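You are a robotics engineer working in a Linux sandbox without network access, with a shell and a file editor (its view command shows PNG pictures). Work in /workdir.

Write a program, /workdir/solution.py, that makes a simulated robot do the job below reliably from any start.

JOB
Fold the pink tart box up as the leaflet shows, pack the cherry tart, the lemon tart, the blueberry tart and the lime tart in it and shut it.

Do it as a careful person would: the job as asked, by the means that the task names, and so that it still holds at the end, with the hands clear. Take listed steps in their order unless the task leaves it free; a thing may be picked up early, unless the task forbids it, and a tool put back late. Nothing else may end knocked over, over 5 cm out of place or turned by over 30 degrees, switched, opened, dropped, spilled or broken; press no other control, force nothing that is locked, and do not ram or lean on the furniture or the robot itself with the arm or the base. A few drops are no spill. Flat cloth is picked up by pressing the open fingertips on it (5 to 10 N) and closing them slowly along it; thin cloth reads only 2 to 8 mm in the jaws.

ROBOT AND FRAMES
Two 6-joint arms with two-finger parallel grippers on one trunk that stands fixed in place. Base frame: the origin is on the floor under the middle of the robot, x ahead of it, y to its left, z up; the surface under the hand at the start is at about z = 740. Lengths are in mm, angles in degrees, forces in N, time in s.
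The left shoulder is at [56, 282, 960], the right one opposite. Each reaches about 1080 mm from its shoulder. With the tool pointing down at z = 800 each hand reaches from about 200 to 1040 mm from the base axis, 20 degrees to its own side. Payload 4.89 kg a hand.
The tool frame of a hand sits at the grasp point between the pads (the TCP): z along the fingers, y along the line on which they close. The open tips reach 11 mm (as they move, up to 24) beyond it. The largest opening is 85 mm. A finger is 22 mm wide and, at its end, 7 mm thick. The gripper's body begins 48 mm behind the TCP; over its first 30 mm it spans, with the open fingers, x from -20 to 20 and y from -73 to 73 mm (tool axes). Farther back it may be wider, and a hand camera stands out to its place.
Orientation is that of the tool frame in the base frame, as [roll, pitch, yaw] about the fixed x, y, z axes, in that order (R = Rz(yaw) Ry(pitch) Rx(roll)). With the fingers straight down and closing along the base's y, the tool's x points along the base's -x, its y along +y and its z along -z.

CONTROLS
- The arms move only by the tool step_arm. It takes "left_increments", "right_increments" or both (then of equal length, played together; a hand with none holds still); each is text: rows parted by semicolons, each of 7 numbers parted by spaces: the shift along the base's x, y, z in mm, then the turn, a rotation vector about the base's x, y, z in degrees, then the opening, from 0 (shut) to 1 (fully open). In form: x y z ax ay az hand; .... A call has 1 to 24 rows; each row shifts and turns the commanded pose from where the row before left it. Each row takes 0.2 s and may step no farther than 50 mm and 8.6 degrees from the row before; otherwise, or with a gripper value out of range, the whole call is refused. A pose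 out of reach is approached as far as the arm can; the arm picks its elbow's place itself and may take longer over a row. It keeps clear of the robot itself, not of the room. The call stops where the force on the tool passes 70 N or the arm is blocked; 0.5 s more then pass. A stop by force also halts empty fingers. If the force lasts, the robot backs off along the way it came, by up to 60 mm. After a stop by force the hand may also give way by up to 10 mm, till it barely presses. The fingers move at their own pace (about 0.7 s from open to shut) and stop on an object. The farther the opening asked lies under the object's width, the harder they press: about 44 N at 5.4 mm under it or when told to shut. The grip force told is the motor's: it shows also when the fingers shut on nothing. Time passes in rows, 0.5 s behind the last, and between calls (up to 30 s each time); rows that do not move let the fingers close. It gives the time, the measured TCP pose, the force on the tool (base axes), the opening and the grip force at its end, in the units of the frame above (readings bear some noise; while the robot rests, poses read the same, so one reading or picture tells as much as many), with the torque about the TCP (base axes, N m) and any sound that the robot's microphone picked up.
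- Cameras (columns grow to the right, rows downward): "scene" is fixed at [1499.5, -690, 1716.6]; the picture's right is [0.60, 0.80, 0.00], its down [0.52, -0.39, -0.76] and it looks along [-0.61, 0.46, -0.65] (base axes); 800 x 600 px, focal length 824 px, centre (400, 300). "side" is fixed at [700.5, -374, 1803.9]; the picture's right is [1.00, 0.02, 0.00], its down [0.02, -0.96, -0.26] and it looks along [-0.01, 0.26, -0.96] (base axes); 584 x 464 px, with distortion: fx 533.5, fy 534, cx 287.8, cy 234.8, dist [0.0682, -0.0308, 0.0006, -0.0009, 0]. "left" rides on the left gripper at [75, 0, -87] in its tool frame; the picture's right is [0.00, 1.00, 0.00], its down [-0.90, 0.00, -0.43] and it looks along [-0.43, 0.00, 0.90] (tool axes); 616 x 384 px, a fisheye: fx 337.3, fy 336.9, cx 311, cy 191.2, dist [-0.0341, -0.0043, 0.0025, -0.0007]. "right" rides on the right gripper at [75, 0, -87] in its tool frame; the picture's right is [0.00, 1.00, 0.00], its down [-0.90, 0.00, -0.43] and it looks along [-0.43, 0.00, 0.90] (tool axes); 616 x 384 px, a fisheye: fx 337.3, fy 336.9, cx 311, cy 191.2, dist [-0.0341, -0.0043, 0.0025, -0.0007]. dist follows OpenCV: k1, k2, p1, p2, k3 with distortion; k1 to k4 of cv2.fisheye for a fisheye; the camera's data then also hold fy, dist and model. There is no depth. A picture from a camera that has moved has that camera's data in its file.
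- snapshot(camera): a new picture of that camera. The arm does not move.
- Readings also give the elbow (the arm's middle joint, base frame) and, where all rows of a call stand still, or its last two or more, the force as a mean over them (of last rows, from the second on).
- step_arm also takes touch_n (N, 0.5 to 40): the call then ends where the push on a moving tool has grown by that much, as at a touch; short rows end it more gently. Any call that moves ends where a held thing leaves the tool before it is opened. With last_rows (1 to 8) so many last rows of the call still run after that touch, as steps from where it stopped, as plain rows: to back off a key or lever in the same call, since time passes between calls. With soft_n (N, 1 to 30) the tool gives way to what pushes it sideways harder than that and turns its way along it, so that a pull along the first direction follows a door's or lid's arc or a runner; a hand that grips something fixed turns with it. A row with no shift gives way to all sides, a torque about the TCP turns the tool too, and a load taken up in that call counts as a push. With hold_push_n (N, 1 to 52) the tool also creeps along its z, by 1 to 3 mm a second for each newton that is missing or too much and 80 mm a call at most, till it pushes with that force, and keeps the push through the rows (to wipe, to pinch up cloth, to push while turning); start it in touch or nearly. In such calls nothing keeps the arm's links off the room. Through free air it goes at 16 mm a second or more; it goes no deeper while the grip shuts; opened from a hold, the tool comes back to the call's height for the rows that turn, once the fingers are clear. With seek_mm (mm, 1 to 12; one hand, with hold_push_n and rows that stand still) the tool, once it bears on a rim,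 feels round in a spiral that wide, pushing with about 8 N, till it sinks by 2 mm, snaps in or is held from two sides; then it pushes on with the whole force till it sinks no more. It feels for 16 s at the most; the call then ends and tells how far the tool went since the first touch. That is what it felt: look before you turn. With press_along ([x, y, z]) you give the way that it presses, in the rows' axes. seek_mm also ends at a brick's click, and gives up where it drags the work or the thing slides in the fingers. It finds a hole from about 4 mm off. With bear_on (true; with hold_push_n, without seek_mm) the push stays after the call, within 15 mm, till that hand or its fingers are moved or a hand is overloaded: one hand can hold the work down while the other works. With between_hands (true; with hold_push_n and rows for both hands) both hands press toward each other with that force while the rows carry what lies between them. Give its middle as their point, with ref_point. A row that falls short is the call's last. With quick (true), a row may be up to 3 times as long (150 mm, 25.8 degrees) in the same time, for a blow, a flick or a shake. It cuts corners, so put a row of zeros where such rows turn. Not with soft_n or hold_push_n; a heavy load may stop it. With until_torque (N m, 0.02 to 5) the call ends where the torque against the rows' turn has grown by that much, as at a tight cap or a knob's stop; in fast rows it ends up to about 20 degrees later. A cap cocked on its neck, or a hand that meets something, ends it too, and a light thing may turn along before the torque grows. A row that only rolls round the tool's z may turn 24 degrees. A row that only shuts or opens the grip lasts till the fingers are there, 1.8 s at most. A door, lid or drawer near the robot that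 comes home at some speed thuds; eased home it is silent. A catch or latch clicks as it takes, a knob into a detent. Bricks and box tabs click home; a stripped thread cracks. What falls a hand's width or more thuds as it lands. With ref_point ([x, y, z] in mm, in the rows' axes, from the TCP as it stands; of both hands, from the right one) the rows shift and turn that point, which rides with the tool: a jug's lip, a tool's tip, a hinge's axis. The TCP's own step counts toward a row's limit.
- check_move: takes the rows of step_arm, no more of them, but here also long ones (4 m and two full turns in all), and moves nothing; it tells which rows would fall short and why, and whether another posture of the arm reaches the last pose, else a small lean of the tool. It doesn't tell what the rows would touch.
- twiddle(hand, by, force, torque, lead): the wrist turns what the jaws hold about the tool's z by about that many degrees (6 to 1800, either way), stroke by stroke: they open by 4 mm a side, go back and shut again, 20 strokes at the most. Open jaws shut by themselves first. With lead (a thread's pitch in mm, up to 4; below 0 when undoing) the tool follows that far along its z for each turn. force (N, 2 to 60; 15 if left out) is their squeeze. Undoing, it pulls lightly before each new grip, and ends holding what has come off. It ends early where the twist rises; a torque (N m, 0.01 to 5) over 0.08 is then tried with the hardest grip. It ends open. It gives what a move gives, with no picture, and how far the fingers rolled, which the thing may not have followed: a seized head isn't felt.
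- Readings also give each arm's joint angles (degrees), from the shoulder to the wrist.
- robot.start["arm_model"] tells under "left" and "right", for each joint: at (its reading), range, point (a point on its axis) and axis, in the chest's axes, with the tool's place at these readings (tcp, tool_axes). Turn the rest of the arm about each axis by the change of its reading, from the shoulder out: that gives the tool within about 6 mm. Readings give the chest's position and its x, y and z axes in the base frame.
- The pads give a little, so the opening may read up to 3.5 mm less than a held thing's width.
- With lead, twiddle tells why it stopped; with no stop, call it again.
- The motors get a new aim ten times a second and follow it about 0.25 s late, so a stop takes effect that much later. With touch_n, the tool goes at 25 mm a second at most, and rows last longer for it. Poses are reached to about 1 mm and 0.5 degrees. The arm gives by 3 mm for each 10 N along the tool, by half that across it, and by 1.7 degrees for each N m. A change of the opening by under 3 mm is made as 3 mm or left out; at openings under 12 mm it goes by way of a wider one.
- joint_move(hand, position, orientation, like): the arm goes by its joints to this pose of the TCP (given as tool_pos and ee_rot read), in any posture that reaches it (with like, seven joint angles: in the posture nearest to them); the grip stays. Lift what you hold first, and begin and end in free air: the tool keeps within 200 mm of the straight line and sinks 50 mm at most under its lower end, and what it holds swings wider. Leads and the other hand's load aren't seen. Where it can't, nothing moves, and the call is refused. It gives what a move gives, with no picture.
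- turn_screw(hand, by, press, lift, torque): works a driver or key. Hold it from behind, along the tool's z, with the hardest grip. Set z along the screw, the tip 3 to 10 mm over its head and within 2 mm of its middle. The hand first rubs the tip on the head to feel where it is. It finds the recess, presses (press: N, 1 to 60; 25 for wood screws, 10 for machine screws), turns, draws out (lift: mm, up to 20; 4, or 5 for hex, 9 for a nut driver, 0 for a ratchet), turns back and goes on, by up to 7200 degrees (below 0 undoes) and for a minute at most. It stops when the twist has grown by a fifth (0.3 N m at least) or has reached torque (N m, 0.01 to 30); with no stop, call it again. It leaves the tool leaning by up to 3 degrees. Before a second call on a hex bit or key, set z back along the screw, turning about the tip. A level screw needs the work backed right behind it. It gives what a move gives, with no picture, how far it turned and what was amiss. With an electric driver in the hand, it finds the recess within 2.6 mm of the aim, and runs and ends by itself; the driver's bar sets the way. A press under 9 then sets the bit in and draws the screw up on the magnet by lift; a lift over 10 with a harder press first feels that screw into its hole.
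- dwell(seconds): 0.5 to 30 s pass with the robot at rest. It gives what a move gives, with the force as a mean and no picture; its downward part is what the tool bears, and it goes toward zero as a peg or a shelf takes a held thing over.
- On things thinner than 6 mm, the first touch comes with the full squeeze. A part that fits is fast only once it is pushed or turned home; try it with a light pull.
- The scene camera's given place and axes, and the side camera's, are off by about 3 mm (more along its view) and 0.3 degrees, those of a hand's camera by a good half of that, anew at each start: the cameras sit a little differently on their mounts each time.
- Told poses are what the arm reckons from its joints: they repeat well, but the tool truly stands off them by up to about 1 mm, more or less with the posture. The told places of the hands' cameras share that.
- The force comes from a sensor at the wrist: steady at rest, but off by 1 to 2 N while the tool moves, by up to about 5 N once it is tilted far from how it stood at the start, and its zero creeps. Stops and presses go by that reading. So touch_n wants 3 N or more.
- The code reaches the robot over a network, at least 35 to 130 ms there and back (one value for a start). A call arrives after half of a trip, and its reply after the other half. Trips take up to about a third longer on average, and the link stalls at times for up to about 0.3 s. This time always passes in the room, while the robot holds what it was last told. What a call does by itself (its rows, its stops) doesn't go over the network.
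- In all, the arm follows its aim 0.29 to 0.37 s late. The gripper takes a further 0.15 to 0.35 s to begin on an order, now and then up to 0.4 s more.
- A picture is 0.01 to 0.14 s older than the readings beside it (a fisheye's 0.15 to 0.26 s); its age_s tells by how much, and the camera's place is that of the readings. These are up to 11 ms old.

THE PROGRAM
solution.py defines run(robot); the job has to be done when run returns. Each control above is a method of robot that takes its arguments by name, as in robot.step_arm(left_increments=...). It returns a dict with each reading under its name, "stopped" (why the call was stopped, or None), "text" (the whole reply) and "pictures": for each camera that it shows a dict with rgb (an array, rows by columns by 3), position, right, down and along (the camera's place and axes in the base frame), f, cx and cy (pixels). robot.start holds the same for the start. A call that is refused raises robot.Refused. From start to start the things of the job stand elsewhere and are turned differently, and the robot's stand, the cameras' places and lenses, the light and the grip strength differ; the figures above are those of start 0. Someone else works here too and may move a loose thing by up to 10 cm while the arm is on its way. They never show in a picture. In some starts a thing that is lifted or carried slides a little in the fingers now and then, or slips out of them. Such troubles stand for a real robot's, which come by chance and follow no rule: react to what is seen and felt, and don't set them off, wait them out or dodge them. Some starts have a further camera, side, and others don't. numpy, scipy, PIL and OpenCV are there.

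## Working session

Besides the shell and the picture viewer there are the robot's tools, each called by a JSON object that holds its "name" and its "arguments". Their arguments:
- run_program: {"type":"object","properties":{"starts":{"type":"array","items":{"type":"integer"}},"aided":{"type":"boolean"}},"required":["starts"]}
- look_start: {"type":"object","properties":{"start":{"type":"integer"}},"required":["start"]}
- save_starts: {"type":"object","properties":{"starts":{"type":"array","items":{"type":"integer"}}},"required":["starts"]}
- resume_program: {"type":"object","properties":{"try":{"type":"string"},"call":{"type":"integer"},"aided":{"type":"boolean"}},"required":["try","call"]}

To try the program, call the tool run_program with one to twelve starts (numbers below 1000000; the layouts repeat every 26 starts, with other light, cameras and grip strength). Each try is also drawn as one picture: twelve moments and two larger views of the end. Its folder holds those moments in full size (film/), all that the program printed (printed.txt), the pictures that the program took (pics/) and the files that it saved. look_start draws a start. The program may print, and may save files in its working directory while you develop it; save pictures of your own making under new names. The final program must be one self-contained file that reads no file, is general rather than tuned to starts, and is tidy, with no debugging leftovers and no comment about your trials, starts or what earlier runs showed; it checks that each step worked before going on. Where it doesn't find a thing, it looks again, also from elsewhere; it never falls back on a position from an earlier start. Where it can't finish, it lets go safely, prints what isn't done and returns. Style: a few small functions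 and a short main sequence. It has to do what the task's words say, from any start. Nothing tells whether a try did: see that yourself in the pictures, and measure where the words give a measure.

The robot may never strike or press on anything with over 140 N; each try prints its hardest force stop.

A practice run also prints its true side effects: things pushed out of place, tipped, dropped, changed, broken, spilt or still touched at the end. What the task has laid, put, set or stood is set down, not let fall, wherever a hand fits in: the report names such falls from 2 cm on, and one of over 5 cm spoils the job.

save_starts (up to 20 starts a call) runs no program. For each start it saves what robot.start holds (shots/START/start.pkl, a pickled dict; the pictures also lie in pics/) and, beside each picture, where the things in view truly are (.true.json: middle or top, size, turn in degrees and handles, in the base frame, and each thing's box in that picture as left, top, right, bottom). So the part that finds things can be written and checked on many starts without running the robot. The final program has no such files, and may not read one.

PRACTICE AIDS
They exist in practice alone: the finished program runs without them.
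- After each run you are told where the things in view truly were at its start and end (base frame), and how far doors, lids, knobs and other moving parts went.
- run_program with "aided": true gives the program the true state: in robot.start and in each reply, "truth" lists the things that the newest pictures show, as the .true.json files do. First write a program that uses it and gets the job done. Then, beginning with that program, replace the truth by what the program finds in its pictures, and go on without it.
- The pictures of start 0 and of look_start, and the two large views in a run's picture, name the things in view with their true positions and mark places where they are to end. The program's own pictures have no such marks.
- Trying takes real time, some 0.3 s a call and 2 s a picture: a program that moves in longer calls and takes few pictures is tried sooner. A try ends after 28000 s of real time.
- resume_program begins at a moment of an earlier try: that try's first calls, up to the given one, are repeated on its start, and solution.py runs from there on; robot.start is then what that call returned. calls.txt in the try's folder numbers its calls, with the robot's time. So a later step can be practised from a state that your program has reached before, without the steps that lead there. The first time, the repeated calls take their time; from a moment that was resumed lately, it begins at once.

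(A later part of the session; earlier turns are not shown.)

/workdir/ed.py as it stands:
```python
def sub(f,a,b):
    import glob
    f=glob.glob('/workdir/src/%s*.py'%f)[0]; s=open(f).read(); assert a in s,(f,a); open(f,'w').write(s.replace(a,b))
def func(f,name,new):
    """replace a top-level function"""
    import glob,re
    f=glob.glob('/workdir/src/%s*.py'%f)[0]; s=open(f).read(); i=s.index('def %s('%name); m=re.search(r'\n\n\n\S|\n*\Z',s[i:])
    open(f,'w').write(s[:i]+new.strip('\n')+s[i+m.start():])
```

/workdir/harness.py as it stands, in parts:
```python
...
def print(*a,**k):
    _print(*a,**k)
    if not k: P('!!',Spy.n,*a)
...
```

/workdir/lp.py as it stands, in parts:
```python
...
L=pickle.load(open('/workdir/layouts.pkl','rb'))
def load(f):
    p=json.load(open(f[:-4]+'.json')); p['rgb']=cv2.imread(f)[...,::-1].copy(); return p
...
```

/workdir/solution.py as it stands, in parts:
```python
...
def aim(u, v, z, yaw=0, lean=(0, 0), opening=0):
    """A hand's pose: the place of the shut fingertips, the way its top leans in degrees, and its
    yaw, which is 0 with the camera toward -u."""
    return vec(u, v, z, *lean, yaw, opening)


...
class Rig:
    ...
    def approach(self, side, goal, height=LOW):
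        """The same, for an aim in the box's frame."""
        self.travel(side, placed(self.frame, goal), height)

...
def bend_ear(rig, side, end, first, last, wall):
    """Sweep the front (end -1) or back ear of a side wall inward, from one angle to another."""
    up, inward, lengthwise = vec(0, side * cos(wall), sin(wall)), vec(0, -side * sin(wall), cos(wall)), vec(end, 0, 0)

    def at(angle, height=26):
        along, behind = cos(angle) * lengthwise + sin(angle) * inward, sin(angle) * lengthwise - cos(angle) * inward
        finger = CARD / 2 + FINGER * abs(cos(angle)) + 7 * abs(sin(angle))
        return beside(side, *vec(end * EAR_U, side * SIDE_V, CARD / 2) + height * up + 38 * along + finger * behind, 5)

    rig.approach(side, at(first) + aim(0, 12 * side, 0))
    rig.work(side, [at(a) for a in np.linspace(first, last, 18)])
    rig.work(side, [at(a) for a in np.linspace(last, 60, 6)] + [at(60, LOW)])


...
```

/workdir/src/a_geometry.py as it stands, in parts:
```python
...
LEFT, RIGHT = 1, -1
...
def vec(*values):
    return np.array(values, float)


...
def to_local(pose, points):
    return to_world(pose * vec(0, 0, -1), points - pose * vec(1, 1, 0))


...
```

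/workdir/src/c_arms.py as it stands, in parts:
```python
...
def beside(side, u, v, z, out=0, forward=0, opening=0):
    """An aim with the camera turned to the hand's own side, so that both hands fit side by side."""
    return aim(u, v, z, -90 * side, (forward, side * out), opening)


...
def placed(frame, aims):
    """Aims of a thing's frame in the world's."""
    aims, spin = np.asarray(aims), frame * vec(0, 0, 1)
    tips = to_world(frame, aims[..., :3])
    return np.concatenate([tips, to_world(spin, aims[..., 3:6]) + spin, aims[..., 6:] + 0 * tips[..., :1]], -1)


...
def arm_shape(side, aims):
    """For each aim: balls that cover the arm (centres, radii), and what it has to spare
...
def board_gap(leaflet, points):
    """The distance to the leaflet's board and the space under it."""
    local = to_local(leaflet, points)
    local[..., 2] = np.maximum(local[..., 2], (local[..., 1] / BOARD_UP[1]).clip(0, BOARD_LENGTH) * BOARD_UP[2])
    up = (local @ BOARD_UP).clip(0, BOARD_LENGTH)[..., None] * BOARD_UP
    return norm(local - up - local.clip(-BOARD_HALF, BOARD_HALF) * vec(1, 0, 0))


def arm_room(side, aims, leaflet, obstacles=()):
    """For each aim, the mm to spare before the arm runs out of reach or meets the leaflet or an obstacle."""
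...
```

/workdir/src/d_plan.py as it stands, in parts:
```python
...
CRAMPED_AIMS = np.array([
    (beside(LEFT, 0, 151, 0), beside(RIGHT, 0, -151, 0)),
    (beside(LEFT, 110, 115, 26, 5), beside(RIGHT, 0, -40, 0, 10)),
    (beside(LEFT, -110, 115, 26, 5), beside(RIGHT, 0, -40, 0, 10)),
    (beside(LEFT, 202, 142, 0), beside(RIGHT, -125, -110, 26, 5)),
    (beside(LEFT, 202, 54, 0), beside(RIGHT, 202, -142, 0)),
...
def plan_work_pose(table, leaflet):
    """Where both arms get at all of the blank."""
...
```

{"name": "run_program", "arguments": {"starts": [109,1092,298,1064], "aided": true}}

```text
start 109: the program ran to its end; ended at 1286 s after 576 calls; force stops 0; side effects: none; picture: runs/107_start109/film.png
truly, at the start (base frame, mm): pink tart box middle [701.0, 146.0, 741.0], turned -68.0 degrees; cherry tart middle [384.0, 10.0, 750.0], turned 21.0 degrees; pink tart box inside top [702.0, 146.0, 743.0], turned -68.0 degrees; lemon tart middle [301.0, 205.0, 750.0], turned -130.0 degrees; blueberry tart middle [994.0, -18.0, 750.0], turned 160.0 degrees; lime tart middle [1085.0, 153.0, 750.0], turned 54.0 degrees; box leaflet middle [605.0, 405.0, 873.0], turned 2.0 degrees; pink tart box left front ear middle [556.0, 203.0, 741.0], turned to -0.0 degrees (shut 90.0, open 0.0); pink tart box left side middle [661.0, 245.0, 741.0], turned to -0.0 degrees (shut 90.0, open 0.0); pink tart box wall top middle [570.0, 93.0, 741.0], turned to -0.0 degrees (shut 90.0, open 0.0); pink tart box inner wall middle [543.0, 82.0, 741.0], turned to -0.0 degrees (shut 90.0, open 0.0); pink tart box right front ear middle [637.0, 4.0, 741.0], turned to -0.0 degrees (shut 90.0, open 0.0); pink tart box front wall middle [597.0, 104.0, 741.0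], turned to -0.0 degrees (shut 90.0, open 0.0); pink tart box left back ear middle [764.0, 287.0, 741.0], turned to 0.0 degrees (shut 90.0, open 0.0); pink tart box right side middle [741.0, 46.0, 741.0], turned to -0.0 degrees (shut 90.0, open 0.0); pink tart box back wall middle [805.0, 188.0, 741.0], turned to -0.0 degrees (shut 90.0, open 0.0)
truly, at the end (base frame, mm): pink tart box middle [517.0, 29.0, 741.0], turned -98.0 degrees; cherry tart middle [486.0, 3.0, 753.0], turned -62.0 degrees; pink tart box inside top [519.0, 29.0, 743.0], turned -98.0 degrees; lemon tart middle [551.0, -11.0, 753.0], turned 96.0 degrees; blueberry tart middle [558.0, 58.0, 753.0], turned 173.0 degrees; lime tart middle [491.0, 66.0, 753.0], turned 173.0 degrees; box leaflet middle [612.0, 419.0, 873.0], turned 1.0 degrees
truly, parts that move: pink tart box left front ear turns from 90 (shut) to 0 (open) degrees: -0 at the start, -19.3 to 144 on the way, 89.6 at the end; pink tart box left side turns from 90 (shut) to 0 (open) degrees: -0 at the start, -0 to 143.8 on the way, 89.5 at the end; pink tart box wall top turns from 90 (shut) to 0 (open) degrees: -0 at the start, -0 to 97.2 on the way, 89.6 at the end; pink tart box inner wall turns from 90 (shut) to 0 (open) degrees: -0 at the start, -0 to 108.6 on the way, 89.6 at the end; pink tart box right front ear turns from 90 (shut) to 0 (open) degrees: -0 at the start, -16.3 to 149.9 on the way, 89.6 at the end; pink tart box front wall turns from 90 (shut) to 0 (open) degrees: -0 at the start, -0 to 92.8 on the way, 89.4 at the end; pink tart box left back ear turns from 90 (shut) to 0 (open) degrees: 0 at the start, -19.2 to 172 on the way, 89.7 at the end; pink tart box right side turns from 90 (shut) to 0 (open)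 degrees: -0 at the start, -0 to 142.5 on the way, 89.5 at the end

start 1092: the program ran to its end; ended at 1331 s after 594 calls; force stops 0; side effects: none; picture: runs/107_start1092/film.png
truly, at the start (base frame, mm): pink tart box middle [637.0, 1.0, 741.0], turned -105.0 degrees; cherry tart middle [314.0, -185.0, 750.0], turned 106.0 degrees; pink tart box inside top [639.0, 0.0, 743.0], turned -105.0 degrees; lemon tart middle [431.0, -176.0, 750.0], turned -176.0 degrees; blueberry tart middle [1084.0, 146.0, 750.0], turned -41.0 degrees; lime tart middle [950.0, 133.0, 750.0], turned 46.0 degrees; box leaflet middle [665.0, 276.0, 873.0], turned -2.0 degrees; pink tart box left front ear middle [556.0, 133.0, 741.0], turned to -0.0 degrees (shut 90.0, open 0.0); pink tart box right back ear middle [717.0, -131.0, 741.0], turned to 0.0 degrees (shut 90.0, open 0.0); pink tart box right side middle [609.0, -103.0, 741.0], turned to -0.0 degrees (shut 90.0, open 0.0); pink tart box left side middle [665.0, 104.0, 741.0], turned to -0.0 degrees (shut 90.0, open 0.0); pink tart box right lid wing middle [827.0, -150.0, 741.0], turned to 0.0 degrees (shut 90.0, open 0.0); pink tart box wall top middle [501.0, 37.0, 741.0], turned to -0.0 degrees (shut 90.0, open 0.0); pink tart box inner wall middle [473.0, 45.0, 741.0], turned to -0.0 degrees (shut 90.0, open 0.0); pink tart box front wall middle [529.0, 30.0, 741.0], turned to -0.0 degrees (shut 90.0, open 0.0); pink tart box right front ear middle [501.0, -74.0, 741.0], turned to -0.0 degrees (shut 90.0, open 0.0)
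truly, at the end (base frame, mm): pink tart box middle [512.0, -102.0, 741.0], turned -102.0 degrees; cherry tart middle [476.0, -126.0, 753.0], turned 98.0 degrees; pink tart box inside top [514.0, -102.0, 743.0], turned -102.0 degrees; lemon tart middle [541.0, -142.0, 753.0], turned 105.0 degrees; blueberry tart middle [555.0, -76.0, 753.0], turned -43.0 degrees; lime tart middle [489.0, -62.0, 753.0], turned -45.0 degrees
truly, parts that move: pink tart box left front ear turns from 90 (shut) to 0 (open) degrees: -0 at the start, -18.7 to 146.9 on the way, 89.6 at the end; pink tart box right back ear turns from 90 (shut) to 0 (open) degrees: 0 at the start, -19.1 to 172 on the way, 89.6 at the end; pink tart box right side turns from 90 (shut) to 0 (open) degrees: -0 at the start, -0 to 143.8 on the way, 89.5 at the end; pink tart box left side turns from 90 (shut) to 0 (open) degrees: -0 at the start, -0 to 143.7 on the way, 89.5 at the end; pink tart box right lid wing turns from 90 (shut) to 0 (open) degrees: 0 at the start, 0 to 172 on the way, 90.7 at the end; pink tart box wall top turns from 90 (shut) to 0 (open) degrees: -0 at the start, -0 to 98 on the way, 89.4 at the end; pink tart box inner wall turns from 90 (shut) to 0 (open) degrees: -0 at the start, -0 to 108.6 on the way, 90 at the end; pink tart box front wall turns from 90 (shut) to 0 (open) degrees: -0 at the start, -0 to 91.2 on the way, 89.5 at the end

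start 298: the program ran to its end; ended at 1131 s after 513 calls; force stops 1, the hardest at 70 N; side effects: none; picture: runs/107_start298/film.png
truly, at the start (base frame, mm): pink tart box middle [592.0, -145.0, 741.0], turned -92.0 degrees; cherry tart middle [254.0, -73.0, 750.0], turned 0.0 degrees; pink tart box inside top [594.0, -145.0, 743.0], turned -92.0 degrees; lemon tart middle [301.0, -208.0, 750.0], turned 0.0 degrees; blueberry tart middle [1047.0, -236.0, 750.0], turned -126.0 degrees; lime tart middle [952.0, 84.0, 750.0], turned 70.0 degrees; box leaflet middle [547.0, 144.0, 873.0], turned 10.0 degrees; pink tart box right side middle [588.0, -252.0, 741.0], turned to -0.0 degrees (shut 90.0, open 0.0); pink tart box right back ear middle [700.0, -256.0, 741.0], turned to 0.0 degrees (shut 90.0, open 0.0); pink tart box left side middle [595.0, -38.0, 741.0], turned to -0.0 degrees (shut 90.0, open 0.0); pink tart box right front ear middle [476.0, -248.0, 741.0], turned to -0.0 degrees (shut 90.0, open 0.0); pink tart box left front ear middle [483.0, -35.0, 741.0], turned to -0.0 degrees (shut 90.0, open 0.0); pink tart box left back ear middle [707.0, -42.0, 741.0], turned to 0.0 degrees (shut 90.0, open 0.0); pink tart box back wall middle [704.0, -149.0, 741.0], turned to -0.0 degrees (shut 90.0, open 0.0); pink tart box right lid wing middle [811.0, -249.0, 741.0], turned to 0.0 degrees (shut 90.0, open 0.0); pink tart box front wall middle [480.0, -142.0, 741.0], turned to -0.0 degrees (shut 90.0, open 0.0)
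truly, at the end (base frame, mm): pink tart box middle [491.0, -203.0, 741.0], turned -103.0 degrees; cherry tart middle [453.0, -223.0, 753.0], turned -29.0 degrees; pink tart box inside top [493.0, -203.0, 743.0], turned -103.0 degrees; lemon tart middle [518.0, -245.0, 753.0], turned -99.0 degrees; blueberry tart middle [534.0, -178.0, 753.0], turned -33.0 degrees; lime tart middle [469.0, -164.0, 753.0], turned -27.0 degrees; pink tart box right side middle [472.0, -283.0, 767.0], turned to 89.5 degrees (shut 90.0, open 0.0); pink tart box right lid wing middle [475.0, -278.0, 769.0], turned to 90.1 degrees (shut 90.0, open 0.0)
truly, parts that move: pink tart box right side turns from 90 (shut) to 0 (open) degrees: -0 at the start, -0 to 143.6 on the way, 89.5 at the end; pink tart box right back ear turns from 90 (shut) to 0 (open) degrees: 0 at the start, -18.4 to 172 on the way, 89.7 at the end; pink tart box left side turns from 90 (shut) to 0 (open) degrees: -0 at the start, -0 to 142.8 on the way, 89.5 at the end; pink tart box right front ear turns from 90 (shut) to 0 (open) degrees: -0 at the start, -18.4 to 148.4 on the way, 89.6 at the end; pink tart box left front ear turns from 90 (shut) to 0 (open) degrees: -0 at the start, -16.9 to 151.1 on the way, 89.6 at the end; pink tart box left back ear turns from 90 (shut) to 0 (open) degrees: 0 at the start, -16.9 to 172 on the way, 89.7 at the end; pink tart box back wall turns from 90 (shut) to 0 (open) degrees: -0 at the start, -1.9 to 90.5 on the way, 90.1 at the end; pink tart box right lid wing turns from 90 (shut) to 0 (open) degrees: 0 at the start, 0 to 172 on the way, 90.1 at the end
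fold_front: stopped in row 6 (right hand): the force on the tool passed its limit at 70 N (the readings are from after the stop); the commanded pose is now the measured one

start 1064: the program ran to its end; ended at 1144 s after 525 calls; force stops 0; side effects: none; picture: runs/107_start1064/film.png
truly, at the start (base frame, mm): pink tart box middle [603.0, -8.0, 741.0], turned -94.0 degrees; cherry tart middle [382.0, -125.0, 750.0], turned 176.0 degrees; pink tart box inside top [605.0, -8.0, 743.0], turned -94.0 degrees; lemon tart middle [298.0, 87.0, 750.0], turned -66.0 degrees; blueberry tart middle [996.0, -191.0, 750.0], turned 53.0 degrees; lime tart middle [1028.0, -11.0, 750.0], turned -119.0 degrees; box leaflet middle [733.0, 275.0, 873.0], turned -1.0 degrees; pink tart box right back ear middle [708.0, -121.0, 741.0], turned to 0.0 degrees (shut 90.0, open 0.0); pink tart box right side middle [597.0, -115.0, 741.0], turned to -0.0 degrees (shut 90.0, open 0.0); pink tart box left back ear middle [721.0, 92.0, 741.0], turned to 0.0 degrees (shut 90.0, open 0.0); pink tart box right lid wing middle [819.0, -118.0, 741.0], turned to 0.0 degrees (shut 90.0, open 0.0); pink tart box left side middle [610.0, 99.0, 741.0], turned to -0.0 degrees (shut 90.0, open 0.0); pink tart box left lid wing middle [831.0, 75.0, 741.0], turned to 0.0 degrees (shut 90.0, open 0.0); pink tart box right front ear middle [484.0, -108.0, 741.0], turned to -0.0 degrees (shut 90.0, open 0.0); pink tart box left front ear middle [497.0, 106.0, 741.0], turned to -0.0 degrees (shut 90.0, open 0.0); pink tart box back wall middle [715.0, -15.0, 741.0], turned to -0.0 degrees (shut 90.0, open 0.0)
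truly, at the end (base frame, mm): pink tart box middle [528.0, -87.0, 741.0], turned -99.0 degrees; cherry tart middle [493.0, -112.0, 753.0], turned -143.0 degrees; pink tart box inside top [529.0, -87.0, 743.0], turned -99.0 degrees; lemon tart middle [558.0, -124.0, 753.0], turned 177.0 degrees; blueberry tart middle [568.0, -57.0, 753.0], turned 73.0 degrees; lime tart middle [503.0, -49.0, 753.0], turned 161.0 degrees
truly, parts that move: pink tart box right back ear turns from 90 (shut) to 0 (open) degrees: 0 at the start, -20.3 to 172 on the way, 89.6 at the end; pink tart box right side turns from 90 (shut) to 0 (open) degrees: -0 at the start, -0 to 144.3 on the way, 89.5 at the end; pink tart box left back ear turns from 90 (shut) to 0 (open) degrees: 0 at the start, -18.8 to 172 on the way, 89.6 at the end; pink tart box right lid wing turns from 90 (shut) to 0 (open) degrees: 0 at the start, 0 to 172 on the way, 90.9 at the end; pink tart box left side turns from 90 (shut) to 0 (open) degrees: -0 at the start, -0 to 143.6 on the way, 89.5 at the end; pink tart box left lid wing turns from 90 (shut) to 0 (open) degrees: 0 at the start, 0 to 172 on the way, 92.6 at the end; pink tart box right front ear turns from 90 (shut) to 0 (open) degrees: -0 at the start, -20.4 to 147.4 on the way, 89.6 at the end; pink tart box left front ear turns from 90 (shut) to 0 (open) degrees: -0 at the start, -18.8 to 149.5 on the way, 89.6 at the end
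```

```bash
cd /workdir && ./L 200 '^hold\|^edge\|^confirm\|^hover\|^squeeze\|^packed' | grep -v '^== \(2\|3\|4\|6\|7\|8\|9\|11\|12\|13\) ' | cut -c1-200
```

```text
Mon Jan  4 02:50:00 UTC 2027
/workdir/runs/107_start1064
== 0 survey from 0 t=26 
carried 27 27 (454.8 192.2 21.4) 50 1.3
carried 9 9 (455 192.2 1.7) 50 1.3
== 1 stage_tarts from 16 t=78 
carried 44 44 (532.2 122.2 23.7) 50 0.7
carried 9 9 (532.7 122.1 4.4) 50 0.4
carried 6 6 (993 -8.69 28.49) 49.6 0.9
carried 9 9 (993.3 -8.41 8.16) 49.6 0.5
carried 51 51 (372.1 152.7 27.24) 50 0.7
carried 9 9 (372.4 152.6 7.04) 50 1.2
== 5 stage_tarts from 80 t=311 
272 push_foot r[-65.5 0.4 9.6] w0/34.6 F[0 -1 0] H[-12 0 51|63.6 -3.3 5.7] | 3 -0 -0  fw=90 iw=98 lbe=80 lfe=90 ls=90 rbe=76 rfe=90 rs=90 wt=81 heard: click, click click, click
== 10 fold_front from 228 t=608 H43-55 fw=90 iw=86 lfe=90 ls=90 rfe=90 rs=90 wt=93
!! pry slipped right wing 7.5
!! pry slipped left wing 7.5
== 14 raise_back from 365 t=882 H44-45 bw=29 l=-1 rlw=91
carried 31 31 (493.8 -113.9 24.8) 50 0.8
carried 9 9 (494.3 -113.6 4.9) 50 1.1
== 15 pack cherry from 384 t=932 
carried 33 33 (559.8 -123.6 25.2) 50.4 0.8
carried 9 9 (559.4 -124.3 4.7) 50.4 0.7
== 16 pack lemon from 413 t=989 
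carried 22 22 (570.4 -58.26 24.8) 49.6 1.1
carried 9 9 (570.6 -57.96 5.6) 49.6 1.2
== 17 pack blueberry from 445 t=1031 
carried 33 33 (505.8 -48.82 24.9) 49.6 0.7
carried 9 9 (505.7 -48.92 4.9) 49.6 1.4
== 18 pack lime from 471 t=1080 
shut (-1 -1 -0.66 -1) (-0.79 0.13)
== 19 shut from 499 t=1138  bw=90 l=93 lf=87
== 20 park 1 from 524 t=1143 
calls 525
/workdir/runs/107_start109
== 0 survey from 0 t=26 
leaflet (604.1 304.1 1.22) (605 405 873) 2
leaflet (630.3 -38.45 -2.78) (645 63 876) -3
carried 12 12 (965.8 151.4 31.23) 49.6 2.1
carried 9 9 (965.5 151.4 11.86) 49.6 2
leaflet (630.3 -38.95 -2.47) (645 63 876) -3
leaflet (609.7 315.6 2.59) (612 419 873) 1
carried 21 21 (448.9 249.2 21.4) 50 1.8
carried 9 9 (448.5 249.6 2.1) 50 1.5
carried 9 9 (337.7 269.4 22.3) 48.9 2.1
carried 9 9 (338 269.2 3.1) 48.9 2.6
carried 7 7 (917.8 129.9 32.46) 49.1 2.2
carried 9 9 (917.8 130.1 11.96) 49.1 2.2
carried 57 57 (337.5 347.1 26.81) 49.1 2.3
carried 9 9 (338 347.1 6.71) 49.1 2.4
== 1 stage_tarts from 16 t=310 
!! pry slipped right side 7.5
carried 40 40 (547.1 239.2 27.12) 48.9 2.5
carried 9 9 (546.8 239.3 7.84) 49.1 2.6
== 5 stage_tarts from 196 t=460 
333 push_foot r[-67.6 0.5 8.9] w0/27.1 F[2 -1 0] H[-11 1 49|63.9 -3.5 5.4] | 1 0 -1  fw=90 iw=98 lbe=78 lfe=90 ls=90 rbe=79 rfe=90 rs=89 wt=81 heard: click, click click, click
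== 10 fold_front from 289 t=763 H43-54 fw=89 iw=90 lfe=90 ls=90 rfe=90 rs=89 wt=90
== 14 raise_back from 419 t=1024 H46-47 bw=28 rlw=91
carried 28 28 (485.6 0.97 25.8) 50 1.8
carried 9 9 (485 1.27 5.7) 50 1.6
== 15 pack cherry from 438 t=1070 
carried 37 37 (550.5 -8.05 24.6) 50 1.4
carried 9 9 (550.4 -7.85 4.9) 50 1.1
== 16 pack lemon from 465 t=1122 
carried 22 22 (559.1 57.49 25.4) 50.4 1.4
carried 9 9 (559 57.39 4.9) 50.4 1.2
== 17 pack blueberry from 493 t=1170 
carried 29 29 (492.5 66.6 25) 50.4 1
carried 9 9 (492.5 66.7 4.9) 50.4 1.4
== 18 pack lime from 521 t=1221 
shut (-1 -1 -0.81 -1) (-0.96 -1.86)
== 19 shut from 550 t=1280  bw=90 l=92 lf=88
== 20 park 1 from 575 t=1286 
calls 576
/workdir/runs/107_start1092
== 0 survey from 0 t=26 
leaflet (646.3 178.9 -1.84) (665 276 873) -2
leaflet (635.3 -77.64 0.03) (654 20 876) -1
carried 12 12 (1020 48.36 31.26) 49.6 1.2
carried 9 9 (1021 48.56 10.86) 49.9 0.9
leaflet (635.3 -77.14 -0.34) (654 20 876) -1
leaflet (664.4 186.1 -1.22) (682 283 873) -1
carried 28 28 (389.1 150.2 21.7) 48.3 1.8
carried 9 9 (389.4 150.5 2.6) 48.3 2.6
carried 39 39 (367.9 239.2 21.9) 50.6 1.1
carried 9 9 (367.8 239.1 2) 50.6 0.7
carried 7 7 (979 21.75 32.39) 49.9 1.5
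carried 9 9 (979.4 21.45 11.89) 49.6 1
carried 46 46 (300.7 129.8 27.14) 50.6 1.1
carried 9 9 (300.9 129.9 6.86) 50.6 0.6
== 1 stage_tarts from 16 t=324 
carried 36 36 (489.5 121.4 26.96) 48.6 1.8
carried 9 9 (489.8 121.7 8.09) 48.6 2.1
== 5 stage_tarts from 200 t=480 
344 push_foot r[-70.9 0.5 9.3] w0/26.2 F[27 -2 -6] H[-16 1 50|63.4 -4.0 5.6] | -1 0 -0  fw=90 iw=99 lbe=78 lfe=90 ls=89 rbe=76 rfe=90 rs=89 wt=81 heard: click, click click, click
== 10 fold_front from 298 t=787 H44-57 fw=89 iw=90 lfe=90 ls=89 rfe=90 rs=89 wt=89
== 14 raise_back from 432 t=1052 H44-46 bw=29 rlw=91
carried 38 38 (477.8 -128.3 24.8) 49.9 1.6
carried 9 9 (477.6 -128.1 4.9) 49.9 0.8
== 15 pack cherry from 451 t=1107 
carried 37 37 (542.9 -141.3 24.8) 50.6 1.2
carried 9 9 (542.8 -141.2 5.1) 50.6 0.7
== 16 pack lemon from 480 t=1162 
carried 35 35 (556.7 -76.98 24.6) 49.3 0.6
carried 9 9 (557 -77.18 4.5) 49.3 1.5
== 17 pack blueberry from 510 t=1210 
carried 24 24 (491.8 -62.69 25) 49.9 1.4
559 follow r[491.7 -62.7 4.7] w50/1.4 F[-1 -1 0] stopped in row 8 (right hand): the held thing left the tool; the commanded pose is now the measured one
carried 9 9 (491.7 -62.69 4.7) 49.9 1.4
== 18 pack lime from 537 t=1264 
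shut (-1 -1 -0.92 -1) (0.36 1.47)
== 19 shut from 568 t=1325  bw=90 l=92 lf=87
== 20 park 1 from 593 t=1330 
calls 594
/workdir/runs/107_start298
== 0 survey from 0 t=25 
carried 26 26 (282.2 27.56 21.2) 50.1 1.5
carried 9 9 (282.4 27.44 1.6) 50.1 1.8
== 1 stage_tarts from 16 t=76 
carried 40 40 (590.2 -11.09 25.6) 50.1 1.7
carried 9 9 (590.5 -11.07 5.71) 50.1 1.8
carried 24 24 (680.6 -1.96 26.82) 49.5 1.7
carried 9 9 (680.8 -1.86 7.02) 49.5 1.8
== 5 stage_tarts from 81 t=250 
159 travel l[427.7 -55.6 23.9] w0/23.7 F[-0 -1 0] H[-0 -0 47|492.7 -244.0 -9.1] the left forearm leant on something, up to 6 N
214 pry r[-201.7 -0.4 0.0] w0/23.9 F[-0 1 1] H[-3 -1 5|66.7 -3.0 6.3] | 4 -1 1  lbe=76 lfe=77 ls=74 rbe=76 rfe=76 rs=75 stopped in row 6 (right hand): the force on the tool passed its limit at 70 N (t
!! 214 fold_front: stopped in row 6 (right hand): the force on the tool passed its limit at 70 N (the readings are from after the stop); the commanded pose is now the measured one
261 push_foot r[-69.1 0.8 8.6] w0/16.3 F[3 -0 1] H[-11 -2 50|64.1 -3.5 5.5] | 1 -1 1  fw=90 iw=99 lfe=90 ls=90 rfe=90 rs=89 wt=80 heard: click, click click, click
== 10 fold_front from 196 t=608 H5-57 fw=89 iw=89 lbe=73 lfe=90 ls=90 rfe=90 rs=89 wt=90
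== 14 raise_back from 354 t=871 H44-45 bw=28 rlw=90
carried 27 27 (456.6 -226.5 24.3) 50.1 1.5
carried 9 9 (456.5 -225.7 5.2) 50.1 1.3
== 15 pack cherry from 373 t=917 
carried 35 35 (520.7 -244.6 25) 50.1 1.5
carried 9 9 (520.5 -244.6 5) 50.1 1.3
== 16 pack lemon from 400 t=966 
carried 23 23 (536.9 -180.4 24.2) 50.1 1.3
carried 9 9 (537.2 -180.2 5.1) 50.4 0.9
== 17 pack blueberry from 428 t=1013 
carried 26 26 (472.5 -164.8 24.6) 50.1 1.2
carried 9 9 (472.6 -164.8 4.4) 50.1 0.9
== 18 pack lime from 455 t=1065 
shut (-1 -1 -0.82 -1) (1.02 1.59)
== 19 shut from 485 t=1126  bw=90 l=92 lf=88
== 20 park 1 from 512 t=1131 
calls 513
```

```bash
cd /workdir && cat lp.py | head -40; sed -n '155,161p;212,215p' runs/107_start298/calls.txt | cut -c1-900
```

```text
import pickle,sys,glob,json,numpy as np,cv2
TR={}; P=lambda *a,**k:0
exec(''.join(open(f).read() for f in sorted(glob.glob('/workdir/src/*.py'))))
L=pickle.load(open('/workdir/layouts.pkl','rb'))
def load(f):
    p=json.load(open(f[:-4]+'.json')); p['rgb']=cv2.imread(f)[...,::-1].copy(); return p
def grey(a): return np.dstack([np.uint8(np.clip((a+1)*127,0,255))]*3)
def sheet(ims,cols,name='v.png',scale=1):
    ims=[cv2.resize(i,(int(616*scale),int(384*scale)),interpolation=cv2.INTER_AREA) for i in ims]
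    while len(ims)%cols: ims.append(0*ims[0])
    cv2.imwrite(name,np.vstack([np.hstack(ims[i:i+cols]) for i in range(0,len(ims),cols)]))
155 327.0 s step_arm
156 329.3 s step_arm
157 333.5 s step_arm
158 336.0 s step_arm
159 338.9 s step_arm
160 343.1 s step_arm
161 345.6 s step_arm
212 472.4 s step_arm
213 474.3 s step_arm
214 475.9 s step_arm
215 478.2 s step_arm
```

```bash
cd /workdir && cat > t34.py <<'E'
from lp import *
d='runs/107_start298/'
st=pickle.load(open(d+'state.pkl','rb'))
for k in (6,7,8,9,10,15):
    n,_,s=pickle.loads(st[k]); print(k,n,s['box'].round(1),s['leaflet'].round(1),s['work_pose'].round(1),s['table'].round(1))
pics=pickle.load(open(d+'pics.pkl','rb'))
last=None
for n,cam,fn,p,tr in pics:
    l=tr.get('box leaflet')
    if l and (l['centre'],l['yaw'])!=last: last=(l['centre'],l['yaw']); print(n,cam,fn,last)
n,_,s=pickle.loads(st[8])
box,leaf=s['box'],s['leaflet']
print(to_local(box,vec(427.7,-55.6,23.9)))
for z in (100,60,24):
    a=placed(box,[beside(LEFT,*to_local(box,vec(427.7,-55.6,z)),5)])
    c,r,sp=arm_shape(LEFT,a); g=(board_gap(leaf,c)-r)[0]; print(z,g.reshape(-1,5).round().min(1),np.round(sp).ravel())
    print(c[0,5:10].round())
E
python3 t34.py
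```

```text
6 121 [ 503.4 -206.   -12.2] [568.   49.7  11.8] [ 501.9 -207.4  -11.9] [ 2.021e+02 -3.429e+02  1.000e-01]
7 121 [ 503.4 -206.   -12.2] [568.   49.7  11.8] [ 501.9 -207.4  -11.9] [ 2.021e+02 -3.429e+02  1.000e-01]
8 145 [ 501.7 -206.2  -12.5] [568.   49.7  11.8] [ 501.9 -207.4  -11.9] [ 2.021e+02 -3.429e+02  1.000e-01]
9 170 [ 501.7 -206.5  -12.5] [568.   49.7  11.8] [ 501.9 -207.4  -11.9] [ 2.021e+02 -3.429e+02  1.000e-01]
10 196 [ 500.9 -206.9  -12.1] [568.   49.7  11.8] [ 501.9 -207.4  -11.9] [ 2.021e+02 -3.429e+02  1.000e-01]
15 373 [ 495.  -204.   -14.4] [568.   49.7  11.8] [ 501.9 -207.4  -11.9] [ 2.021e+02 -3.429e+02  1.000e-01]
4 scene survey ([547.0, 144.0, 873.0], 10.0)
382 right tarts_round ([543.0, 151.0, 873.0], 8.0)
[-104.80095476  131.03806236   23.9       ]
100 [273.  66.  62. 107. 122. 117.  75. 105. 344.] [648. 322. 549. 203.]
[[194. 318. 610.]
 [253. 271. 548.]
 [312. 223. 486.]
 [371. 176. 424.]
 [430. 129. 361.]]
60 [260.  32.  25.  85. 102.  97.  55.  85. 321.] [668. 312. 549. 191.]
[[214. 302. 598.]
 [268. 259. 529.]
 [322. 216. 460.]
 [376. 172. 391.]
 [430. 129. 321.]]
24 [247.  10.  -2.  68.  84.  79.  37.  68. 298.] [681. 306. 549. 155.]
[[233. 288. 585.]
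 [283. 248. 510.]
 [332. 208. 435.]
 [381. 168. 360.]
 [430. 129. 285.]]
```

```bash
cd /workdir && cat > t35.py <<'E'
from lp import *
import lp
res={}
def b2(choices,margins,enough,cost,what):
    margin=np.min(margins,0); i=(np.minimum(margin,enough)-cost-1000*(margin<0)).argmax(); res['m']=np.array(margins)[:,i]; return choices[i]
lp.best=b2
old=CRAMPED_AIMS.copy()
new=old.copy(); new[1,0,:3]=105,131,24; new[2,0,:3]=-105,131,24
cases=[(n,L[n][0],L[n][2]) for n in range(26)]+[('298',vec(202,-343,0),vec(568,49.7,11.8))]
for n,tb,l in cases:
    out=[n]
    for A in (old,new):
        lp.CRAMPED_AIMS=A
        w=lp.plan_work_pose(tb,l); m=res['m']
        ear=min(arm_room(LEFT,placed(w,new[1:3,0]),l))
        out+=['|',to_local(tb,w)[:2].round(),round(w[2]-tb[2]),'min %d at %s'%(m.min(),divmod(int(m.argmin()),3)),'ear %d'%ear]
        if ear>25: break
    else: print(*out)
E
OMP_NUM_THREADS=1 python3 t35.py
```

```text
3 | [330. 135.] -12 min 18 at (13, 2) ear 13 | [315. 135.] -12 min 17 at (2, 0) ear 17
12 | [300. 135.] -12 min 15 at (7, 1) ear 4 | [300. 135.] -12 min 4 at (2, 0) ear 4
20 | [330. 120.] -8 min 25 at (0, 0) ear 22 | [330. 120.] -8 min 22 at (2, 0) ear 22
298 | [300. 135.] -12 min 13 at (2, 0) ear 0 | [315. 135.] -12 min 2 at (2, 0) ear 2
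```

```bash
cd /workdir && python3 - <<'E'
from ed import *
sub('h','rig.approach(side, at(first) + aim(0, 12 * side, 0))','rig.approach(side, at(first) + side * aim(0, 12, 0, lean=(0, -3)))')
E
./F && awk 'length>120' solution.py; python3 -m pyflakes solution.py 2>/dev/null; cp solution.py final_v4.py; rm -rf src_v4; cp -r src src_v4
```

```text
1345 solution.py
```

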